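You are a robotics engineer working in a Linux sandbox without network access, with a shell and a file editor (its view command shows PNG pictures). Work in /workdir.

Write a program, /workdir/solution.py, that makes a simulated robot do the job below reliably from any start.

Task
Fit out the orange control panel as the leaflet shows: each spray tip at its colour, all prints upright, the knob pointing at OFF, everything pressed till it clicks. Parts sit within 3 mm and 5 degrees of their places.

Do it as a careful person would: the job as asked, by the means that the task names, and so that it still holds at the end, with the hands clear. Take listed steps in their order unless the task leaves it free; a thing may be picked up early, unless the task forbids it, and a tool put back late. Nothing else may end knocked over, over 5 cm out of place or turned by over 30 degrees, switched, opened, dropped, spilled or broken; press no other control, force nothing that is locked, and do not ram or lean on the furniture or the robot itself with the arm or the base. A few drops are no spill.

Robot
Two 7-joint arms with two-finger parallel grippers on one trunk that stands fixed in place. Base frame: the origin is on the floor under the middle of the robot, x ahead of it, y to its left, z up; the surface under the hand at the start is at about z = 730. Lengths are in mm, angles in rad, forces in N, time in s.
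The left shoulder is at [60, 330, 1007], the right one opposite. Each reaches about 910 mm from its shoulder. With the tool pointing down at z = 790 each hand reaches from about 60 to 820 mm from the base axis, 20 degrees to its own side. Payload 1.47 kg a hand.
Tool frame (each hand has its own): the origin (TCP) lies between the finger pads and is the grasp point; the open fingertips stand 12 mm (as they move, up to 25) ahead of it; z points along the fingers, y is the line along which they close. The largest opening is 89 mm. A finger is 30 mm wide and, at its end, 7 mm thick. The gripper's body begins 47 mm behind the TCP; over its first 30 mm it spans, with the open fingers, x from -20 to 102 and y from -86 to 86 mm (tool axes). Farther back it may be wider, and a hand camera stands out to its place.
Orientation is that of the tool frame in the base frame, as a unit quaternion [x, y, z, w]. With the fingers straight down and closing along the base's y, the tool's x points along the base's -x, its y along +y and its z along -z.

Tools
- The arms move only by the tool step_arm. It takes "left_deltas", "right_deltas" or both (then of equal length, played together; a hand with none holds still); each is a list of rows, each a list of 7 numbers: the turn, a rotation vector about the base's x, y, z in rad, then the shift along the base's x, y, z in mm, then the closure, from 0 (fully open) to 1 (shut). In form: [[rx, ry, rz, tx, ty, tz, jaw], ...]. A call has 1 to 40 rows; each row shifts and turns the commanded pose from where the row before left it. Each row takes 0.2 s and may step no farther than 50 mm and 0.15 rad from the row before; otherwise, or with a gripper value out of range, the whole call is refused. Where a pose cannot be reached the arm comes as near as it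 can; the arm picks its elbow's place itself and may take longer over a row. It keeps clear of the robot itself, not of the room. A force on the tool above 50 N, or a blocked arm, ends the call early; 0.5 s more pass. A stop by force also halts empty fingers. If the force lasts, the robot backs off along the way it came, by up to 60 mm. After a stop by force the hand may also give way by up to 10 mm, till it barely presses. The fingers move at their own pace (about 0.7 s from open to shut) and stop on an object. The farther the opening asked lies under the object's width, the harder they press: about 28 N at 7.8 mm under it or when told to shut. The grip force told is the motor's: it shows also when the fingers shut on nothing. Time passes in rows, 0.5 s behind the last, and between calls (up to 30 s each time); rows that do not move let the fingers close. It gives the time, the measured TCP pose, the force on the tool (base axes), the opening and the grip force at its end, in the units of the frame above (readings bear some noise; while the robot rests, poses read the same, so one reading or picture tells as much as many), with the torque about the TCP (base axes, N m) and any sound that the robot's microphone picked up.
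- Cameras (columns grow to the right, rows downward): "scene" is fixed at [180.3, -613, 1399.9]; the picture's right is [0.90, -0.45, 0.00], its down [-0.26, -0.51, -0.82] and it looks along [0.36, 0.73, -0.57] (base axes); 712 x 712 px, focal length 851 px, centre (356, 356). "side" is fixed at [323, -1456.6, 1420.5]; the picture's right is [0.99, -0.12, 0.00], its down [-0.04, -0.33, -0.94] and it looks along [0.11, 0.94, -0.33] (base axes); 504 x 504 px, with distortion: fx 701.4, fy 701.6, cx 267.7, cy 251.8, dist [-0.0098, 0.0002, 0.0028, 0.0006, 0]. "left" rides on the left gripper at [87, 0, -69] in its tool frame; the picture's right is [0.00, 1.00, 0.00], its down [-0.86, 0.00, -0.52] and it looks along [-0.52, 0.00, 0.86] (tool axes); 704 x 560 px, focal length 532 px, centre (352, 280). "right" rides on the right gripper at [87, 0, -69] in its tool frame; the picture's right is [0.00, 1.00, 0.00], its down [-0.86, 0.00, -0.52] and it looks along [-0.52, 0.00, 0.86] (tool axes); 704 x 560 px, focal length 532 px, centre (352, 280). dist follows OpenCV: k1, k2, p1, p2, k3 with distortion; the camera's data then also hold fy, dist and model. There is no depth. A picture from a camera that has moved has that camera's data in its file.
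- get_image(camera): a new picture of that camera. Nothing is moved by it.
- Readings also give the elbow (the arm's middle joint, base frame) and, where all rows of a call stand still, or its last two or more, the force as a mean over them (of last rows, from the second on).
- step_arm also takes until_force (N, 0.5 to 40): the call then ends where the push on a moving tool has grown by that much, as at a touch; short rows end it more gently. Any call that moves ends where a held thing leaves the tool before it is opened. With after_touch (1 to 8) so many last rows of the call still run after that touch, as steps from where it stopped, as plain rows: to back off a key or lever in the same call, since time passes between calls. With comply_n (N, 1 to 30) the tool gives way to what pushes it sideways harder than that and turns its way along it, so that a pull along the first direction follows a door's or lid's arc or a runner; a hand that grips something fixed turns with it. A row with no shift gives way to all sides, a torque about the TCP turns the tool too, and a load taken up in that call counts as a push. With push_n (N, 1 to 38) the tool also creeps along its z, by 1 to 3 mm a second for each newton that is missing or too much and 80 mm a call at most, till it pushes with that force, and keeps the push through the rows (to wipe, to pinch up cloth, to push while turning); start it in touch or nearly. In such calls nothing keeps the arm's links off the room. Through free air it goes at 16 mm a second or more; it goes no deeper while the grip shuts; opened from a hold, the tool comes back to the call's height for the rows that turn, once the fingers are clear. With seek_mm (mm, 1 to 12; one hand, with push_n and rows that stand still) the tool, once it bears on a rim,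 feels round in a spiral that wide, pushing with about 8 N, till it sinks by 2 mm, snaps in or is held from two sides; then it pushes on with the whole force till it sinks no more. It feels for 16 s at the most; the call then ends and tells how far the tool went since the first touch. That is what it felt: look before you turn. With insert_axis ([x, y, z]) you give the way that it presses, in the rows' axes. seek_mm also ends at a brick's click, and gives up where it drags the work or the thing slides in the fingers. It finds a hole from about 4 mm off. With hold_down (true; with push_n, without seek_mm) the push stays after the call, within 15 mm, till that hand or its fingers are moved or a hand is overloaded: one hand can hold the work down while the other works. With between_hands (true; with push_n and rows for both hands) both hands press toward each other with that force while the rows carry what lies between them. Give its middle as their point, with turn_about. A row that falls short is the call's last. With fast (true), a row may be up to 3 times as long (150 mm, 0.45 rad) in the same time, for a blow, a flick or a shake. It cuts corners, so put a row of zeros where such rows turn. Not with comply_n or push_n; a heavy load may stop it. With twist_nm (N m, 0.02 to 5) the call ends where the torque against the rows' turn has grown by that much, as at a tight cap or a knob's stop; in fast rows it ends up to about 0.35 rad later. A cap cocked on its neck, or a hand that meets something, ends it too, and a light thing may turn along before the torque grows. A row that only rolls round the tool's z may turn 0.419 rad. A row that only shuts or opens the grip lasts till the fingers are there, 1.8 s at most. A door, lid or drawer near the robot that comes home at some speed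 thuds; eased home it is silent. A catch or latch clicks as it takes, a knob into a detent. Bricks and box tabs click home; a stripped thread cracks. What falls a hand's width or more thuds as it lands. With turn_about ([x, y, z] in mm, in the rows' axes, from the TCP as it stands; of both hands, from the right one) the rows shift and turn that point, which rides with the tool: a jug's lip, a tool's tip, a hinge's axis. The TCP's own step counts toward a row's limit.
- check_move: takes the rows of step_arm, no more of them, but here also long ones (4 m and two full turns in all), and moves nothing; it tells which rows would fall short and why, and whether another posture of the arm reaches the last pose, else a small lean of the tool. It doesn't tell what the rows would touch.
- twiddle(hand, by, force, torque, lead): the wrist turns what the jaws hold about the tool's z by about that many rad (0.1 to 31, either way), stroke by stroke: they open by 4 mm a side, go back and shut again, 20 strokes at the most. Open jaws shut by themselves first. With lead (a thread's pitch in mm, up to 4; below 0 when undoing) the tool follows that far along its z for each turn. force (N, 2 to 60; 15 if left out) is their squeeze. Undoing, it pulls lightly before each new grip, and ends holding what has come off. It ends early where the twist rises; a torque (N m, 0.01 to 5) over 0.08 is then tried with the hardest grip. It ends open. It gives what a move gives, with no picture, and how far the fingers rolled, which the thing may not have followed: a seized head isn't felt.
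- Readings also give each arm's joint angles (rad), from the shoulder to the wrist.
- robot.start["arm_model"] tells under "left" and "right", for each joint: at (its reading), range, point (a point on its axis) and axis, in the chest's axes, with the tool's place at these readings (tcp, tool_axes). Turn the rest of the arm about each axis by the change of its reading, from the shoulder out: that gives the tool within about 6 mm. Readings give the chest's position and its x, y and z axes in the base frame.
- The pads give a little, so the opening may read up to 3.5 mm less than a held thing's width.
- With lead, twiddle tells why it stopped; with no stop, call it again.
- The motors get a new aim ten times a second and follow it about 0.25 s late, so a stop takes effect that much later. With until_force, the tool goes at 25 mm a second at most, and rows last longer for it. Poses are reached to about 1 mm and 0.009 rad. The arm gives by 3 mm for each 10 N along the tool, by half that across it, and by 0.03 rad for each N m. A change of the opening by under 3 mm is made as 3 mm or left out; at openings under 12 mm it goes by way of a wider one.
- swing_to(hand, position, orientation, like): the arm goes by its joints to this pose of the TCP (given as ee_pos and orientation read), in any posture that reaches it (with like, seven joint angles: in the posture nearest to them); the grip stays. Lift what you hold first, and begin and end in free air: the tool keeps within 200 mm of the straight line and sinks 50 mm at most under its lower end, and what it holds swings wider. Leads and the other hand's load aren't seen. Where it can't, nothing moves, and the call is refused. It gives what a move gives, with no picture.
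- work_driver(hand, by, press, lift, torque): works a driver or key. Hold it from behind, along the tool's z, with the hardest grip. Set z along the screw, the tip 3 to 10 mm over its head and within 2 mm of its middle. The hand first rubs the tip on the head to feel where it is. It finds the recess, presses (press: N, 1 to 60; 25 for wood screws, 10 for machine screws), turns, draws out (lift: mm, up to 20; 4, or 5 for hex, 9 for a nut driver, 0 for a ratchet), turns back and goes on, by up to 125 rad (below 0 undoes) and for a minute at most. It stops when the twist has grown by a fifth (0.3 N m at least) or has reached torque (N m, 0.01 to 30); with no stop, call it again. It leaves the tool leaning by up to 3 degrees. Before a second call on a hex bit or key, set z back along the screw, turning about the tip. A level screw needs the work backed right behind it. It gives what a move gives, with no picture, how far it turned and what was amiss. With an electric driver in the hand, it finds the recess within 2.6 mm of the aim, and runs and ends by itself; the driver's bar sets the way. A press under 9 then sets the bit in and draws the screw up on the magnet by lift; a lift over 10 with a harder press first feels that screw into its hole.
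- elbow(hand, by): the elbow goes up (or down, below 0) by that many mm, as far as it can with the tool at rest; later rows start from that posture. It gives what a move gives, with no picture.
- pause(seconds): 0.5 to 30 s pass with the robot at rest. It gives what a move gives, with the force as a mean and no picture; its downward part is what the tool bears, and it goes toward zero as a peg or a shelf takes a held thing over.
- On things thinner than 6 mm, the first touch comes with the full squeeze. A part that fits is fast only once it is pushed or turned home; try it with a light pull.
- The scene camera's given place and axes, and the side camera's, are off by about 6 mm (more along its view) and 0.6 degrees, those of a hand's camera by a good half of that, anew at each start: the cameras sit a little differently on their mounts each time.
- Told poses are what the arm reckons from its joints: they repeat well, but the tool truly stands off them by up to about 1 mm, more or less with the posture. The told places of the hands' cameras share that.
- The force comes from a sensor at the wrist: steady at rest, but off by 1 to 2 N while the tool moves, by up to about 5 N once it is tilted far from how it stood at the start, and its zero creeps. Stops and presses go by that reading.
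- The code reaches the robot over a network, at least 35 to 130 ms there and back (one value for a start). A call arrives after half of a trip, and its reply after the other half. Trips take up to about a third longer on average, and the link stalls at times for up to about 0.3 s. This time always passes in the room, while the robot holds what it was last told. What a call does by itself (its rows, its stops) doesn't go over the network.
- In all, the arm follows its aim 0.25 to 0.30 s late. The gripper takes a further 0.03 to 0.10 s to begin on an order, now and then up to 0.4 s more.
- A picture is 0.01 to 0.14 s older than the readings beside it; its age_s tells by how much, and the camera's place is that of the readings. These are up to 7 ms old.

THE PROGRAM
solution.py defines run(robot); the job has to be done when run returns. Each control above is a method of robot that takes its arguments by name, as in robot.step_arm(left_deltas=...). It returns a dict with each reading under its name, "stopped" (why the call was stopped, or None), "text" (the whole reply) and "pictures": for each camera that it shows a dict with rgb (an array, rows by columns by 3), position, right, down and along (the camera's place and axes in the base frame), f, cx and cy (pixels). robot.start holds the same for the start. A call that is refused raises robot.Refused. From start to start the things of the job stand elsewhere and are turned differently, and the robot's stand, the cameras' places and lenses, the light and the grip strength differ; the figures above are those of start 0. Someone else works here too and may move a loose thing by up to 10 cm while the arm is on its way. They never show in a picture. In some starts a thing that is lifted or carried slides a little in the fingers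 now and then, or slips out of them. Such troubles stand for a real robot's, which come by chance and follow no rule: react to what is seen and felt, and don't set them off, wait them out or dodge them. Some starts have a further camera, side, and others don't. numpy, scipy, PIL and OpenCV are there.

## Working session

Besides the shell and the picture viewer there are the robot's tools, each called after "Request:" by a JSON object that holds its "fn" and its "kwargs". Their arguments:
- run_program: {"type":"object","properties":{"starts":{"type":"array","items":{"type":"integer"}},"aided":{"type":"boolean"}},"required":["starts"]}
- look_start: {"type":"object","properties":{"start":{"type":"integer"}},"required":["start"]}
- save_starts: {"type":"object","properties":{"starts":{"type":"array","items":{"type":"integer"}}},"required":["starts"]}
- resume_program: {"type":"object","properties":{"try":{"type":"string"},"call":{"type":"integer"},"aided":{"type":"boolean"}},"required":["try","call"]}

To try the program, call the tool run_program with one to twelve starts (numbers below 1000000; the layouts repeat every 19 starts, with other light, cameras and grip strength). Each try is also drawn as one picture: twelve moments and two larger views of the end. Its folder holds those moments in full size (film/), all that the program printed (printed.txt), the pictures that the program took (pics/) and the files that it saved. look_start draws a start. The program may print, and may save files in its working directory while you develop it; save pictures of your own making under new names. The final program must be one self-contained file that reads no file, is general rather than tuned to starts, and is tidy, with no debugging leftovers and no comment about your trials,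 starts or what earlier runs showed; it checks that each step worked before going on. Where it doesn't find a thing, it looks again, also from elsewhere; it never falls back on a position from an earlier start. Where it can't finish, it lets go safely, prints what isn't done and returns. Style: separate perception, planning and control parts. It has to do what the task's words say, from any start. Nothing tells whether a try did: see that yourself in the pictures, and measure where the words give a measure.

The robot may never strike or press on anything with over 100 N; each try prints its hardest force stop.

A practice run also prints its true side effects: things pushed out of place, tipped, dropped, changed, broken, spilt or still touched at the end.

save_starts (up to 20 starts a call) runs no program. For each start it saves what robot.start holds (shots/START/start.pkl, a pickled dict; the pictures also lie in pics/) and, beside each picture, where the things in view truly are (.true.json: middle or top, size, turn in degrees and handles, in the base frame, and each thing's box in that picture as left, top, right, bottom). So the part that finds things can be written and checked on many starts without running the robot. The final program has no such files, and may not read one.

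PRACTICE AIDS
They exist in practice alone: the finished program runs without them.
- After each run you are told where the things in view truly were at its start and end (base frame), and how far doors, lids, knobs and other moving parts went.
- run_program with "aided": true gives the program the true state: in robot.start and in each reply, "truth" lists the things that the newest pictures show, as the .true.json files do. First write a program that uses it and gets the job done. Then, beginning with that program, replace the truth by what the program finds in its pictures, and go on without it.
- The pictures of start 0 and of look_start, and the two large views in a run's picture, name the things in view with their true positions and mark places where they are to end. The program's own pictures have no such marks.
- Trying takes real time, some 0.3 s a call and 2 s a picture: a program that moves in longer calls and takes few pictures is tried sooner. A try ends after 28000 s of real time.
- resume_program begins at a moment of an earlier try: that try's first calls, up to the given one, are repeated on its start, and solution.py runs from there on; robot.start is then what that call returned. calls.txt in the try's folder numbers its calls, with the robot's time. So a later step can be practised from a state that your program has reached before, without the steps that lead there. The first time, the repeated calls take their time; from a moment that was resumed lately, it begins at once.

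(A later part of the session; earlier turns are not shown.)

```bash
cd /workdir && cat src/80_job.py
```

```text
class Fitter:
    """Takes, carries, inserts and presses parts, and checks each of these."""

    def __init__(self, hands, bench):
        self.hands, self.bench = hands, bench
        self.last_hold = None

    def planner(self, but=None):
        return PartPlanner({name: hand.planner for name, hand in self.hands.items()}, self.bench, but)

    def go_over(self, hold):
        hand, self.last_hold = self.hands[hold.hand], hold
        hand.take_over()
        hand.swing(moved(hold.tool, PartPlanner.LIFT * UP), hold.posture)
        return hand

    def aim_at(self, hand, part, hold, planned):
        """Look at the part again: the tool's pose for the hold now, or None if that needs a new plan."""
        view = hand.look()
        seen = sight_closely(part, view)
        note('seen', seen.score, twist_between(part.pose, seen.pose))
        part.looks += 1
        if seen.score < (0.2 if part.is_inspected or part.looks > 1 else 0.3) or part.looks > 10:
            self.bench.loose.remove(part)
            self.bench.false_leads.append(part)
            raise Setback(f"the {part.kind.name} isn't where it was")
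        part.pose = seen.pose
        sight_neighbours(self.bench, part, view)
        tool = part.pose @ inverse(planned) @ hold.tool
        if gap_xy(planned, part.pose) > 10 or np.linalg.norm(turn_between(planned, part.pose)) > 0.15:
            return None
        return tool if np.isfinite(self.planner(part).room_for(tool[None], hold.opening)[0]) else None

    def take(self, part, hold):
        """Pick the part up; False if it lies otherwise than was planned for."""
        kind, grasp, planned = part.kind, hold.grasp, part.pose
        self.hands[hold.hand].set_opening(max(hold.opening + 15, 60))
        hand = self.go_over(hold)
        tool = self.aim_at(hand, part, hold, planned)
        if tool is not None:
            hand.lower_to(moved(tool, 40 * UP))
            tool = self.aim_at(hand, part, hold, planned)
        if tool is None:
            hand.line(moved(hold.tool, PartPlanner.LIFT * UP))
            return False
        self.bench.loose.remove(part)
        hand.set_opening(hold.opening)
        hand.lower_to(moved(tool, 25 * UP))
        hand.settle(moved(tool, 25 * UP))
        hand.lower_to(moved(hand.aim, -25 * UP))
        hand.settle(tool, 0.6, 3)
        hand.set_opening(grasp.width - 10)
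        hand.rest()
        note('grip', hand.opening, grasp.width, hand.squeeze, hand.force, twist_between(tool, hand.pose))
        if not hand.has_grip or abs(hand.opening - grasp.width) > (15 if grasp.is_rough or kind.is_soft else 3.5):
            raise Setback(f"the fingers missed the {kind.name}")
        held = inverse(turn(z=hold.spin * kind.has_print) @ grasp.pose)
        held[[0, 2], 3] = (inverse(hand.pose) @ part.pose)[[0, 2], 3]
        if not hand.pull_free(20):
            raise Setback(f"the {kind.name} is stuck")
        hand.load = Load(kind, held, hand.pose[2, :3].copy())
        hand.rise(PartPlanner.LIFT - 20)
        return True

    def shove(self, part, transfer):
        """Slide the part over the table with the shut fingers."""
        self.hands[transfer.take.hand].set_opening(0)
        hand, way = self.go_over(transfer.take), transfer.leave.tool[:3, 3] - transfer.take.tool[:3, 3]
        planned = part.pose
        tool = self.aim_at(hand, part, transfer.take, planned)
        if tool is not None:
            hand.lower_to(tool)
            hand.line(moved(tool, way), pace=4.0, until_force=5)
            note('shoved', twist_between(tool, hand.pose), hand.force)
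            part.pose = moved(transfer.pose, (hand.pose[:3, 3] - transfer.leave.tool[:3, 3]) * (1, 1, 0))
            hand.line(moved(hand.aim, -5 * unit(way)))
            hand.rise(PartPlanner.LIFT)

    def look_at_load(self, hand):
        view, load = hand.look(), hand.load
        pose, support = sight_in_hand(load, view)
        note('in hand', support, twist_between(load.pose, pose), hand.opening)
        load.pose = pose
        return view

    def put_down(self, hold, pose):
        """Set the held part on the table at the pose. Returns where it should now be seen."""
        hand = self.go_over(hold)
        kind, tool = hand.load.kind, hold.tool
        if not hold.grasp.is_rough:
            self.look_at_load(hand)
            exact = spun_like(pose, tool @ hand.load.pose) @ inverse(hand.load.pose)
            if np.linalg.norm(turn_between(tool, exact)) < 0.3:
                tool = exact
        pose = spun_like(pose, tool @ hand.load.pose)
        hand.lower_to(moved(tool, 14 * UP))
        hand.feel_down(18, 2.5)
        note('down', twist_between(tool, hand.pose), hand.stopped is not None)
        hand.let_go(hold.opening)
        pose = moved(pose, (hand.pose[:3, 3] - tool[:3, 3]) * (1, 1, 0))
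        hand.rise(PartPlanner.LIFT)
        return Sighting(kind, pose, 1.0)

    def set_aside(self, hand):
        """Put down a part that can't go where it was meant to."""
        grasp = Grasp(inverse(hand.load.pose), hand.opening)
        if way := self.planner().way_down(hand.name, hand.load.kind, grasp):
            self.put_down(*way)
        else:
            hand.leave_below()

    def track_panel(self, view, held=()):
        panel, support = find_panel(self.bench, view, held)
        note('panel', support, twist_between(self.bench.panel, panel))
        if support < 0.35:
            raise Setback("the panel isn't where it was")
        self.bench.panel = panel

    def aim_for_seat(self, hand, seat, hold):
        """Look at the held part and the panel: the tool's pose with the part home."""
        kind, view = seat.kind, self.look_at_load(hand)
        self.track_panel(view, [(kind.shape, hand.pose @ hand.load.pose)])
        goal = self.bench.panel @ seat.local
        home = (goal if kind.has_print else spun_like(goal, hold.tool @ hand.load.pose)) @ inverse(hand.load.pose)
        room = self.planner().room_for(moved(home, (0.6 * kind.entry + 1) * UP)[None], hand.opening)[0]
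        if np.isinf(room) or np.linalg.norm(turn_between(hold.tool, home)) > 0.35:
            raise Setback(f"the {kind.name} lies badly in the fingers")
        return home

    @staticmethod
    def work_in(hand, home):
        """Ease the held part into its hole, feeling round for it where it catches; False if it doesn't go."""
        kind, stalled = hand.load.kind, False
        hand.feel_down(kind.entry + 1.5, 3)
        note('touch', twist_between(home, hand.pose), hand.force, hand.stopped is not None)
        while (left := hand.pose[2, 3] - home[2, 3]) > kind.well_in + 0.7:
            if seeks := stalled or left > kind.entry - 1:
                hand.push(10, seek_mm=3)
            else:
                hand.push(7, comply_n=1)
            note('seek' if seeks else 'push', twist_between(home, hand.pose), hand.force)
            stalled = hand.pose[2, 3] - home[2, 3] > left - 0.7
            if stalled and left < 0.6 * kind.entry:
                break
            if stalled and seeks:
                return False
        hand.ease_off()
        return True

    def holds_upright(self, hand):
        """False if the part has tipped in the fingers, so that the hand has gone down without it."""
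        self.look_at_load(hand)
        note('lean', hand.load.kind.name, np.degrees(np.arccos((hand.pose @ hand.load.pose)[2, 2].clip(-1, 1))))
        return (hand.pose @ hand.load.pose)[2, 2] > np.cos(0.25)

    def insert(self, seat, hold):
        """Bring the held part into its seat, as far as it slides."""
        hand, entry = self.go_over(hold), seat.kind.entry
        for heights in ((25, 4, 1.5), (4, 1.5), (4, 1.5)):
            for height in heights:
                home = self.aim_for_seat(hand, seat, hold)
                hand.lower_to(moved(home, (entry + height) * UP))
            hand.settle(moved(home, (entry + 1.5) * UP), 0.25, 8)
            note('hover', twist_between(home, hand.pose))
            clicks = hand.clicks
            if self.work_in(hand, home) and self.holds_upright(hand):
                hand.let_go(hold.opening)
                seat.filled, seat.has_clicked = True, hand.clicks > clicks
                hand.rise(PartPlanner.LIFT - 10)
                return
            hand.rise(home[2, 3] + entry + 20 - hand.pose[2, 3])
        raise Setback(f"the {seat.kind.name} didn't go in")

    def hold_to_press(self, seat):
        """The handiest hold on a seated part. Open fingers would slide off it along the line in which the arm gives."""
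        def cost(hold):
            hand = self.hands[hold.hand]
            slide = (hold.opening > 0) * abs(hold.tool[:3, 1] @ hand.inward(hold.tool))
            way = np.abs(hold.posture - hand.joints).max() + hand.is_parked
            return hold.cost + hold.grasp.cost + 0.5 * slide + 0.1 * way

        pose = self.bench.panel @ seat.local
        if not (holds := self.planner(seat).holds(seat.kind, pose, presses_of(seat.kind), tilt_cost=0.8)):
            raise Setback(f"no hand has room to press the {seat.kind.name}")
        return min(holds, key=cost)

    def check_print(self, seat, view):
        """A part whose print isn't upright counts as loose again, so that it is taken out and put in anew."""
        seen = sight_seated(self.bench, seat, view)
        note('seated', seen.score, twist_between(self.bench.panel @ seat.local, seen.pose))
        if seen.score > 0.3 and abs(turn_between(self.bench.panel, seen.pose)[2]) > 0.06:
            seat.filled = False
            self.bench.loose.insert(0, seen)
            raise Setback(f"the {seat.kind.name} isn't upright")

    def press(self, seat):
        """Press on the part until it clicks."""
        kind, planned, hold = seat.kind, self.bench.panel, self.hold_to_press(seat)
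        self.hands[hold.hand].set_opening(hold.opening)
        hand = self.go_over(hold)
        view = hand.look()
        self.track_panel(view)
        if kind.has_print:
            self.check_print(seat, view)
        home = self.bench.panel @ inverse(planned) @ hold.tool

        def proud():
            return hand.pose[2, 3] - home[2, 3]

        hand.lower_to(moved(home, (kind.entry + 8) * UP))
        hand.settle(moved(home, (kind.entry + 8) * UP))
        hand.feel_down(kind.entry + 12, 3)
        seat.presses, clicks = seat.presses + 1, hand.clicks
        note('top', twist_between(home, hand.pose), hand.force)
        for _ in range(3):
            hand.push(7)
            note('   7', twist_between(home, hand.pose), hand.force)
            if proud() < kind.well_in + 0.5:
                break
        seat.filled = seat.has_clicked or hand.clicks > clicks or -4 < proud() < kind.well_in + 2
        if not seat.filled:
            raise Setback(f"the {kind.name} doesn't sit in its seat")
        for force in (17, 21, 25, 30, 36):
            hand.push(force, lean=0.27)
            note('  ', force, twist_between(home, hand.pose), hand.force)
            seat.has_clicked |= hand.clicks > clicks
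            if proud() < (2 if seat.has_clicked else -4):
                break
        seat.filled = seat.has_clicked or proud() < 2.5
        seat.home = seat.has_clicked or (seat.presses > 1 and -4 < proud() < 1)
        hand.rise(PartPlanner.LIFT + 15)
        if not seat.home:
            raise Setback(f"the {kind.name} hasn't clicked")

    def withdraw(self, hand):
        """Bring a hand up from wherever a setback left it, and put down what it still holds."""
        if self.last_hold:
            self.bench.bad_holds.append(self.last_hold.tool)
            self.last_hold = None
        if hand.has_grip and not hand.load:
            hand.set_opening(hand.opening + 10)
        hand.get_clear()
        if hand.load:
            self.set_aside(hand)


# =============================================================================
# The job
# =============================================================================


class Job:
    MOST_SETBACKS = 8
    MOST_MOVES = 200

    def __init__(self, robot):
        self.bench = Bench(Room())
        self.hands = {name: Hand(robot, name, self.bench.room) for name in ("left", "right")}
        for hand, other in itertools.permutations(self.hands.values()):
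            hand.other = other
            hand.planner.parked_arm = other.planner.outline(other.planner.rest_posture)
        self.scout = Scout(self.hands, self.bench)
        self.fitter = Fitter(self.hands, self.bench)

    def parts_for(self, seats):
        """The loose parts for these seats. One that has fallen on the panel is in the way, and goes first."""
        parts = [part for part in self.bench.loose if any(seat.kind is part.kind for seat in seats)]
        return list(filter(self.bench.is_on_panel, parts))[:1] or parts

    def next_move(self, seats):
        """The easiest way to bring a part to one of the seats: (seat, part, transfers), or None."""
        moves, parts = [], self.parts_for(seats)
        for seat in seats:
            kind, goal = seat.kind, self.bench.panel @ seat.local
            if (own := [part for part in parts if part.kind is kind]) and not any(move[0].kind is kind for move in moves):
                at_seat = self.fitter.planner(own[0]).holds(kind, moved(goal, kind.well_in * UP), tilt_cost=0.8)
                for part in own:
                    most = min((cost_of(move[2]) for move in moves), default=np.inf)
                    if route := self.fitter.planner(part).route(kind, part.pose, at_seat, goal, most):
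                        moves.append((seat, part, route))
        return moves[-1] if moves else None

    def free_a_part(self, seats):
        """Slide one of the seats' parts out of a place where it can't be taken."""
        for part in self.parts_for(seats):
            if transfer := self.fitter.planner(part).shove(part):
                note('== shove', part.kind.name, part.pose[:3, 3], transfer.pose[:3, 3], transfer.take.hand, pitch_of(transfer.take.grasp))
                self.fitter.shove(part, transfer)
                return
        raise Setback(f"no part can be brought to {seats[0]}")

    def advance(self, seats):
        """One move toward filling the seats of a step."""
        if started := [seat for seat in seats if seat.filled]:
            self.fitter.press(started[0])
        elif move := self.next_move(seats):
            self.bring(*move)
        else:
            self.free_a_part(seats)

    def bring(self, seat, part, route):
        """The first transfer of the part's route to the seat."""
        note('==', seat.kind.name, part.pose[:3, 3], 'up%.0f'%np.degrees(np.arccos(part.pose[2,2].clip(-1,1))), [(t.take.hand, pitch_of(t.take.grasp), round(t.cost, 1)) for t in route])
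        if not self.fitter.take(part, route[0].take):
            return
        if len(route) > 1:
            self.bench.loose.insert(0, self.fitter.put_down(route[0].leave, route[0].pose))
        else:
            self.fitter.insert(seat, route[0].leave)

    def open_seats(self):
        """What is left of the first step that isn't done."""
        return next(filter(None, ([seat for seat in step if not seat.home] for step in self.bench.steps)), [])

    def recover(self):
        hand = min(self.hands.values(), key=lambda hand: hand.is_parked)
        self.fitter.withdraw(hand)
        if self.bench.first_clutter:
            self.scout.look_again(hand)

    def work(self):
        """Go on until the job is done, or until setbacks keep one seat from being filled."""
        setbacks, troubled = Counter(), False
        for _ in range(self.MOST_MOVES):
            progress = sum(seat.home for seat in self.bench.seats)
            try:
                if troubled:
                    self.recover()
                    troubled = False
                elif not self.bench.first_clutter:
                    self.hands["right"].park()
                    self.hands["left"].raise_elbow()
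                    self.scout.survey()
                elif self.open_seats():
                    self.advance(self.open_seats())
                else:
                    return
            except TROUBLES as trouble:
                print(f"Setback: {trouble}.")
                note('SETBACK', repr(trouble), '' if isinstance(trouble, Setback) else __import__('traceback').format_exc())
                setbacks[progress] += 1
                troubled = True
                if setbacks[progress] > self.MOST_SETBACKS:
                    return

    def finish(self):
        for hand in sorted(self.hands.values(), key=lambda hand: hand.is_parked):
            for action in (self.fitter.withdraw, Hand.leave_below, Hand.park):
                try:
                    action(hand)
                except TROUBLES as trouble:
                    print(f"While withdrawing: {trouble}.")
        undone = [str(seat) for seat in self.bench.seats if not seat.home] if self.bench.steps else ["everything"]
        print("Not done: " + "; ".join(undone) + "." if undone else "The panel is fitted out.")


def run(robot):
    job = Job(robot)
    job.work()
    job.finish()
```

```bash
cd /workdir && sh build.sh && cat src/60_control.py src/70_scout.py
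```

```text
# =============================================================================
# Control
# =============================================================================


class Setback(Exception):
    """A step did not work; the job looks again and retries."""


TROUBLES = (Setback, ValueError, cv2.error)


class Hand:
    """One arm with its gripper and camera."""

    def __init__(self, robot, name, room):
        self.robot, self.name = robot, name
        self.kin = Kinematics(robot.start["arm_model"][name], np.array(robot.start["chest position"], float))
        self.planner = ArmPlanner(self.kin, room)
        self.camera = Camera()
        self.other = None
        self.load = None
        self.closure = 0.0
        self.clicks = 0
        self.read(robot.start)
        self.aim = self.pose.copy()

    def read(self, reply):
        def reading(key):
            return np.array(reply[f"{self.name}_{key}"], float)
        self.pose = frame(Rotation.from_quat(reading("orientation")).as_matrix(), reading("ee_pos"))
        self.joints = reading("joint angles")
        self.force = reading("mean force" if f"{self.name}_mean force" in reply else "wrist_force")
        self.opening = float(reading("opening"))
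        self.squeeze = float(reading("gripper_force"))
        self.stopped = reply.get("stopped")
        self.fell_short = "out of reach" in reply["text"]
        self.clicks += any(sound in str(reply.get("heard")) for sound in ("snap", "click"))

    @property
    def has_grip(self):
        return self.squeeze > 3

    def check_load(self):
        if self.load and not self.has_grip:
            kind, self.load = self.load.kind, None
            raise Setback(f"the {kind.name} slipped out of the fingers")

    def step(self, rows, **options):
        try:
            self.read(self.robot.step_arm(**{f"{self.name}_deltas": rows}, **options))
        except self.robot.Refused as refusal:
            self.aim = self.pose.copy()
            raise Setback(f"a move of the {self.name} hand was refused") from refusal
        if self.stopped or self.fell_short or "push_n" in options:
            self.aim = self.pose.copy()
        self.check_load()

    def rows_to(self, goal, pace):
        spin, way = turn_between(self.aim, goal), goal[:3, 3] - self.aim[:3, 3]
        count = int(np.clip(np.ceil(max(np.linalg.norm(way) / pace, np.linalg.norm(spin) / 0.12)), 1, 38))
        return [[*(spin / count).tolist(), *(way / count).tolist(), self.closure]] * count

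    def still(self, count=1):
        return [[0.0] * 6 + [self.closure]] * count

    def line(self, goal, pace=30.0, until_force=None):
        """Go straight to the goal; False if something stopped the hand on the way."""
        rows = self.rows_to(goal, pace)
        self.aim = goal.copy()
        if until_force:
            self.step(rows, until_force=until_force)
        else:
            self.step(rows + self.still())
        return not self.stopped

    def settle(self, goal, tolerance=0.4, tries=5):
        """Take out what is left between the fingertips and their goal, a little at a time."""
        tips = (0, 0, 25)
        for _ in range(tries):
            miss, spin = carry(goal, tips) - carry(self.pose, tips), turn_between(self.pose, goal)
            if np.linalg.norm(miss * (1, 1, 0.5)) < tolerance and np.linalg.norm(spin) < 0.012:
                break
            self.line(nudged(self.aim, np.r_[0.7 * miss, spin * (np.linalg.norm(spin) > 0.008)]))

    def lower_to(self, goal):
        if not self.line(goal, pace=5.0, until_force=6) and self.pose[2, 3] > goal[2, 3] + 1.5:
            note('met', twist_between(goal, self.pose), self.force)
            raise Setback(f"the {self.name} hand met something on its way down")
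        if np.linalg.norm(goal[:3, 3] - self.pose[:3, 3]) > 6:
            raise Setback(f"the {self.name} hand fell short")

    def feel_down(self, depth, force):
        """Go down until something is touched, by `depth` at most."""
        self.line(moved(self.aim, -depth * UP), pace=1.0, until_force=force)

    def inward(self, pose):
        """The level direction from a pose to the shoulder."""
        return unit((self.kin.shoulder - pose[:3, 3]) * (1, 1, 0))

    def push(self, force, lean=0.0, **options):
        """Push down. As the arm gives it drags the work outward, which a lean toward the shoulder makes up for."""
        axis = unit(lean * self.inward(self.pose) - UP)
        self.step(self.still(3), push_n=force, insert_axis=axis.tolist(), **options)

    def ease_off(self):
        self.rise(0.6 * max(self.force[2], 0))

    def rise(self, height):
        goal = moved(self.aim, height * UP)
        if not self.line(goal):
            self.line(goal)
        self.aim = self.pose.copy()

    def pull_free(self, height):
        """Lift what has just been gripped; False if it is stuck."""
        goal = moved(self.aim, height * UP)
        return any(self.line(goal, pace=5.0, until_force=4) for _ in range(2))

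    def rest(self):
        self.step(self.still(2))

    def set_opening(self, opening):
        self.closure = float(np.clip(1 - (opening - 0.5) / FULL_OPENING, 0, 1)) if opening > 0 else 1.0
        self.step(self.still(2))

    def let_go(self, opening):
        self.load = None
        self.set_opening(opening)

    def leave_below(self):
        """Set what the hand holds, if anything, on whatever lies under it."""
        if self.load:
            self.line(moved(self.aim, (TABLE_Z - self.pose[2, 3]) * UP), pace=5.0, until_force=3)
            self.let_go(self.opening + 10)
            self.get_clear()

    def look(self):
        self.rest()
        return View(self.robot.get_image(camera=self.name)["pictures"][self.name], self.pose, self.opening, self.camera)

    def has_way_to(self, posture):
        return self.planner.route(self.joints, posture, self.other.planner.outline(self.other.joints))

    def swing_leg(self, posture, goal=None, halvings=3):
        """One swing; where the robot refuses it, the same way in halves."""
        goal = self.kin.pose_at(posture) if goal is None else goal
        try:
            self.read(self.robot.swing_to(hand=self.name, position=goal[:3, 3].tolist(), like=posture.tolist(),
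                                          orientation=Rotation.from_matrix(goal[:3, :3]).as_quat().tolist()))
        except self.robot.Refused as refusal:
            note('refused', halvings, str(refusal), str(self.joints.round(2)), str(posture.round(2)))
            if not halvings:
                raise Setback(f"the {self.name} arm can't swing there") from refusal
            self.swing_leg((self.joints + posture) / 2, None, halvings - 1)
            self.swing_leg(posture, goal, halvings - 1)
        self.aim = self.pose.copy()
        self.check_load()
        if self.stopped:
            raise Setback(f"the {self.name} arm was stopped on its way")

    def swing(self, goal, posture):
        """Go by the joints to a pose in free air."""
        route = self.has_way_to(posture)
        if route is None:
            raise Setback(f"the {self.name} arm has no clear way")
        for stop in route[:-1]:
            self.swing_leg(stop)
        self.swing_leg(posture, goal)

    def get_clear(self):
        """Go up into free air, and higher still until the arm has a way back to its rest."""
        if self.pose[2, 3] < TABLE_Z + 130:
            self.rise(TABLE_Z + 150 - self.pose[2, 3])
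        for _ in range(3):
            if not self.has_way_to(self.planner.rest_posture):
                self.rise(60)

    def raise_elbow(self):
        """An elbow that is folded inward goes up, once the wrist has been rolled away from its limit."""
        if abs(self.joints[2]) > 1.5:
            roll = self.joints - [0, 0, 0, 0, 0, 0, 1.3 * np.sign(self.joints[6])]
            self.line(self.kin.pose_at(roll))
            self.read(self.robot.elbow(hand=self.name, by=200))
            upright = np.r_[self.joints[0] + self.joints[2], 0, 0, self.joints[3:]]
            self.swing(self.kin.pose_at(upright), upright)

    @property
    def is_parked(self):
        return np.linalg.norm(self.planner.rest_pose[:3, 3] - self.pose[:3, 3]) < 20

    def park(self):
        if not self.is_parked:
            self.swing(self.planner.rest_pose, self.planner.rest_posture)

    def take_over(self):
        self.other.park()


class Scout:
    """Takes the hand cameras round the bench and keeps what is known of it up to date."""

    YAWS = {"right": (0, 0.4, 0.8, 1.2), "left": (0, 0.9, -0.9, 1.3, -1.3)}
    FIRST_SWEEP = (370, 550, 730), {"right": (-170, 30), "left": (230, 400)}
    OTHER_SWEEP = (300, 460, 640, 800), {"right": (-310, -90), "left": (120, 310, 470)}
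    SIDES = ((0, 0.45, 290), (1.57, 0.35, 290), (-1.57, 0.6, 290), (2.6, 0.5, 260), (-2.6, 0.75, 260))

    def __init__(self, hands, bench):
        self.hands, self.bench = hands, bench

    def view_of(self, hand, target, distance, slants, yaws):
        """A picture of the target from the first of the given directions that the hand can take, or None."""
        poses = viewing_poses(target, distance, slants, yaws)
        postures, found = hand.planner.postures(poses)
        outline = spread(poses, hand.planner.HAND)
        found &= (self.bench.room.distance(outline).min(1) > 25) & (outline[..., 2].min(1) > TABLE_Z + 100)
        for k in np.flatnonzero(found):
            if hand.has_way_to(postures[k]):
                hand.swing(poses[k], postures[k])
                return hand.look()
        return None

    def views_round(self, hand, target, sides=SIDES):
        """Pictures of the target from several sides, each given as (yaw, slant, distance)."""
        hand.take_over()
        hand.set_opening(FULL_OPENING)
        views = [self.view_of(hand, target, distance, slant + 0.15 * np.arange(4), yaw + np.array([0, 0.4, -0.4]))
                 for yaw, slant, distance in sides]
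        return list(filter(None, views))

    def sweep(self, xs, rows):
        """Pictures of the whole bench from above."""
        views = []
        for name, hand in sorted(self.hands.items(), key=lambda entry: (entry[1].is_parked, entry[0] == "left")):
            hand.take_over()
            hand.set_opening(FULL_OPENING)
            targets = [(x, y, TABLE_Z + 10) for k, y in enumerate(rows[name]) for x in xs[::(-1) ** k]]
            own = [self.view_of(hand, target, 340, (0, 0.2, 0.4, 0.55, 0.7), self.YAWS[name]) for target in targets]
            own = list(filter(None, own))
            if own and not hand.camera.tint.any():
                learn_tint(hand.camera, own)
            views += own
        if not views:
            raise Setback("no hand can get a view of the bench")
        return views

    def place_panel(self, views):
        pose, score = find_slab(PANEL, views)
        note('slab', score, pose[:3, 3], np.degrees(heading(pose)))
        if score < 0.3:
            raise Setback("the panel wasn't found")
        self.bench.panel = pose

    def place_rack(self, views):
        pose, score = find_slab(RACK, views)
        note('rack', score, pose[:3, 3], np.degrees(heading(pose)))
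        self.bench.rack = pose if score > 0.25 else self.bench.rack

    def panel_fits(self, views):
        """The views that show the panel well, each as (view, fit)."""
        shape, freedom = Assembly(self.bench.fitted_panel()), (5, 5, 5, 0.01, 0.01, 0.02)
        guesses = [self.bench.panel @ shift(z=height) for height in (-6, 0, 6)]
        fits = [fit_edges(shape, best_fit(PANEL, guesses, [view], 14, freedom)[0], [view], freedom, (7, 5, 3, 2, 1.5))
                for view in views]
        note('fits', [(round(fit.support, 2), fit.count) for fit in fits])
        sightings = [(view, fit) for view, fit in zip(views, fits) if fit.support > 0.5 and fit.count > 300]
        if len(sightings) < 2:
            raise Setback("the panel isn't where it was")
        return sightings

    def calibrate(self, hand):
        """Learn where the hand's camera truly sits, by viewing the panel from several sides. Returns the views."""
        views = self.views_round(hand, self.bench.panel[:3, 3])
        for _ in range(2):
            hand.camera.mount, self.bench.panel = calibrate_mount(self.panel_fits(views), self.bench.panel)
        return views

    def survey(self):
        """The first look at everything."""
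        bench = self.bench
        views = self.sweep(*self.FIRST_SWEEP)
        bench.room.wall_y = find_wall(views) or np.inf
        bench.room.leaflets = find_leaflets(views) or bench.room.leaflets
        self.place_panel(views)
        close = [view for name in ("left", "right") for view in self.calibrate(self.hands[name])]
        self.place_rack(views)
        bench.steps = leaflet_steps(read_labels(bench.panel, close))
        views, bench.loose = views + close, []
        bench.adopt([seen for kind in KINDS for seen in find_laid_out(bench, kind, views)], 0.42)
        self.take_stock(views)
        bench.first_clutter = bench.clutter

    def look_again(self, hand):
        """Look at the place under the hand, where something went wrong, and then at everything."""
        spot = np.r_[hand.pose[:2, 3], TABLE_Z + 10]
        views = self.views_round(hand, spot, self.SIDES[:3]) + self.sweep(*self.FIRST_SWEEP)
        self.place_panel(views)
        self.place_rack(views)
        views += self.views_round(self.hands["left"], self.bench.panel[:3, 3])
        self.bench.loose = [part for part in self.bench.loose if is_borne_out(part, views)]
        self.take_stock(views)

    def inspect(self, lead):
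        """Look at a lead from several sides: the sighting that this gives, or None."""
        views = []
        for hand in sorted(self.hands.values(), key=lambda hand: np.linalg.norm(lead.middle - hand.kin.shoulder)):
            if len(views) < 3:
                views += self.views_round(hand, lead.middle)
        if len(views) < 2:
            return None
        floor = self.bench.floor_under(lead.middle)
        seen = sight_all_round(lead, floor, self.bench.without_known(views, floor))
        note('inspect', lead.kind.name, lead.score, lead.middle, len(views), *([seen.score, seen.middle, 'up%.0f'%np.degrees(np.arccos(seen.pose[2,2].clip(-1,1)))] if seen else []))
        return seen and replace(seen, is_inspected=True)

    def search(self, kind, views, least):
        """Inspect the best leads on a missing kind, until one is surely it; else take the best that is good enough."""
        bench, leads, sightings = self.bench, find_leads(self.bench, kind, views), []
        while leads and len(sightings) < 3 and kind in bench.missing():
            lead = max(leads, key=bench.promise)
            if bench.merit(lead) < 0.1:
                break
            sightings.append(self.inspect(lead))
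            bench.adopt(sightings, 0.42)
            bench.false_leads += [lead] * (kind in bench.missing())
            leads = [other for other in leads if not other.overlaps(lead)]
        bench.adopt(sightings, least)

    def take_stock(self, views):
        """Map the clutter and find the missing parts, if need be from elsewhere too."""
        bench = self.bench
        bench.map_clutter(views)
        for least, more in ((0.33, False), (0.22, True)):
            if not bench.missing():
                break
            if more:
                views = views + self.sweep(*self.OTHER_SWEEP)
                bench.map_clutter(views)
            for kind in bench.missing():
                self.search(kind, views, least)
            bench.map_clutter(views)
        note('stock', [(p.kind.name, round(p.score, 2), p.middle.round().tolist()) for p in bench.loose], [k.name for k in bench.missing()])
```

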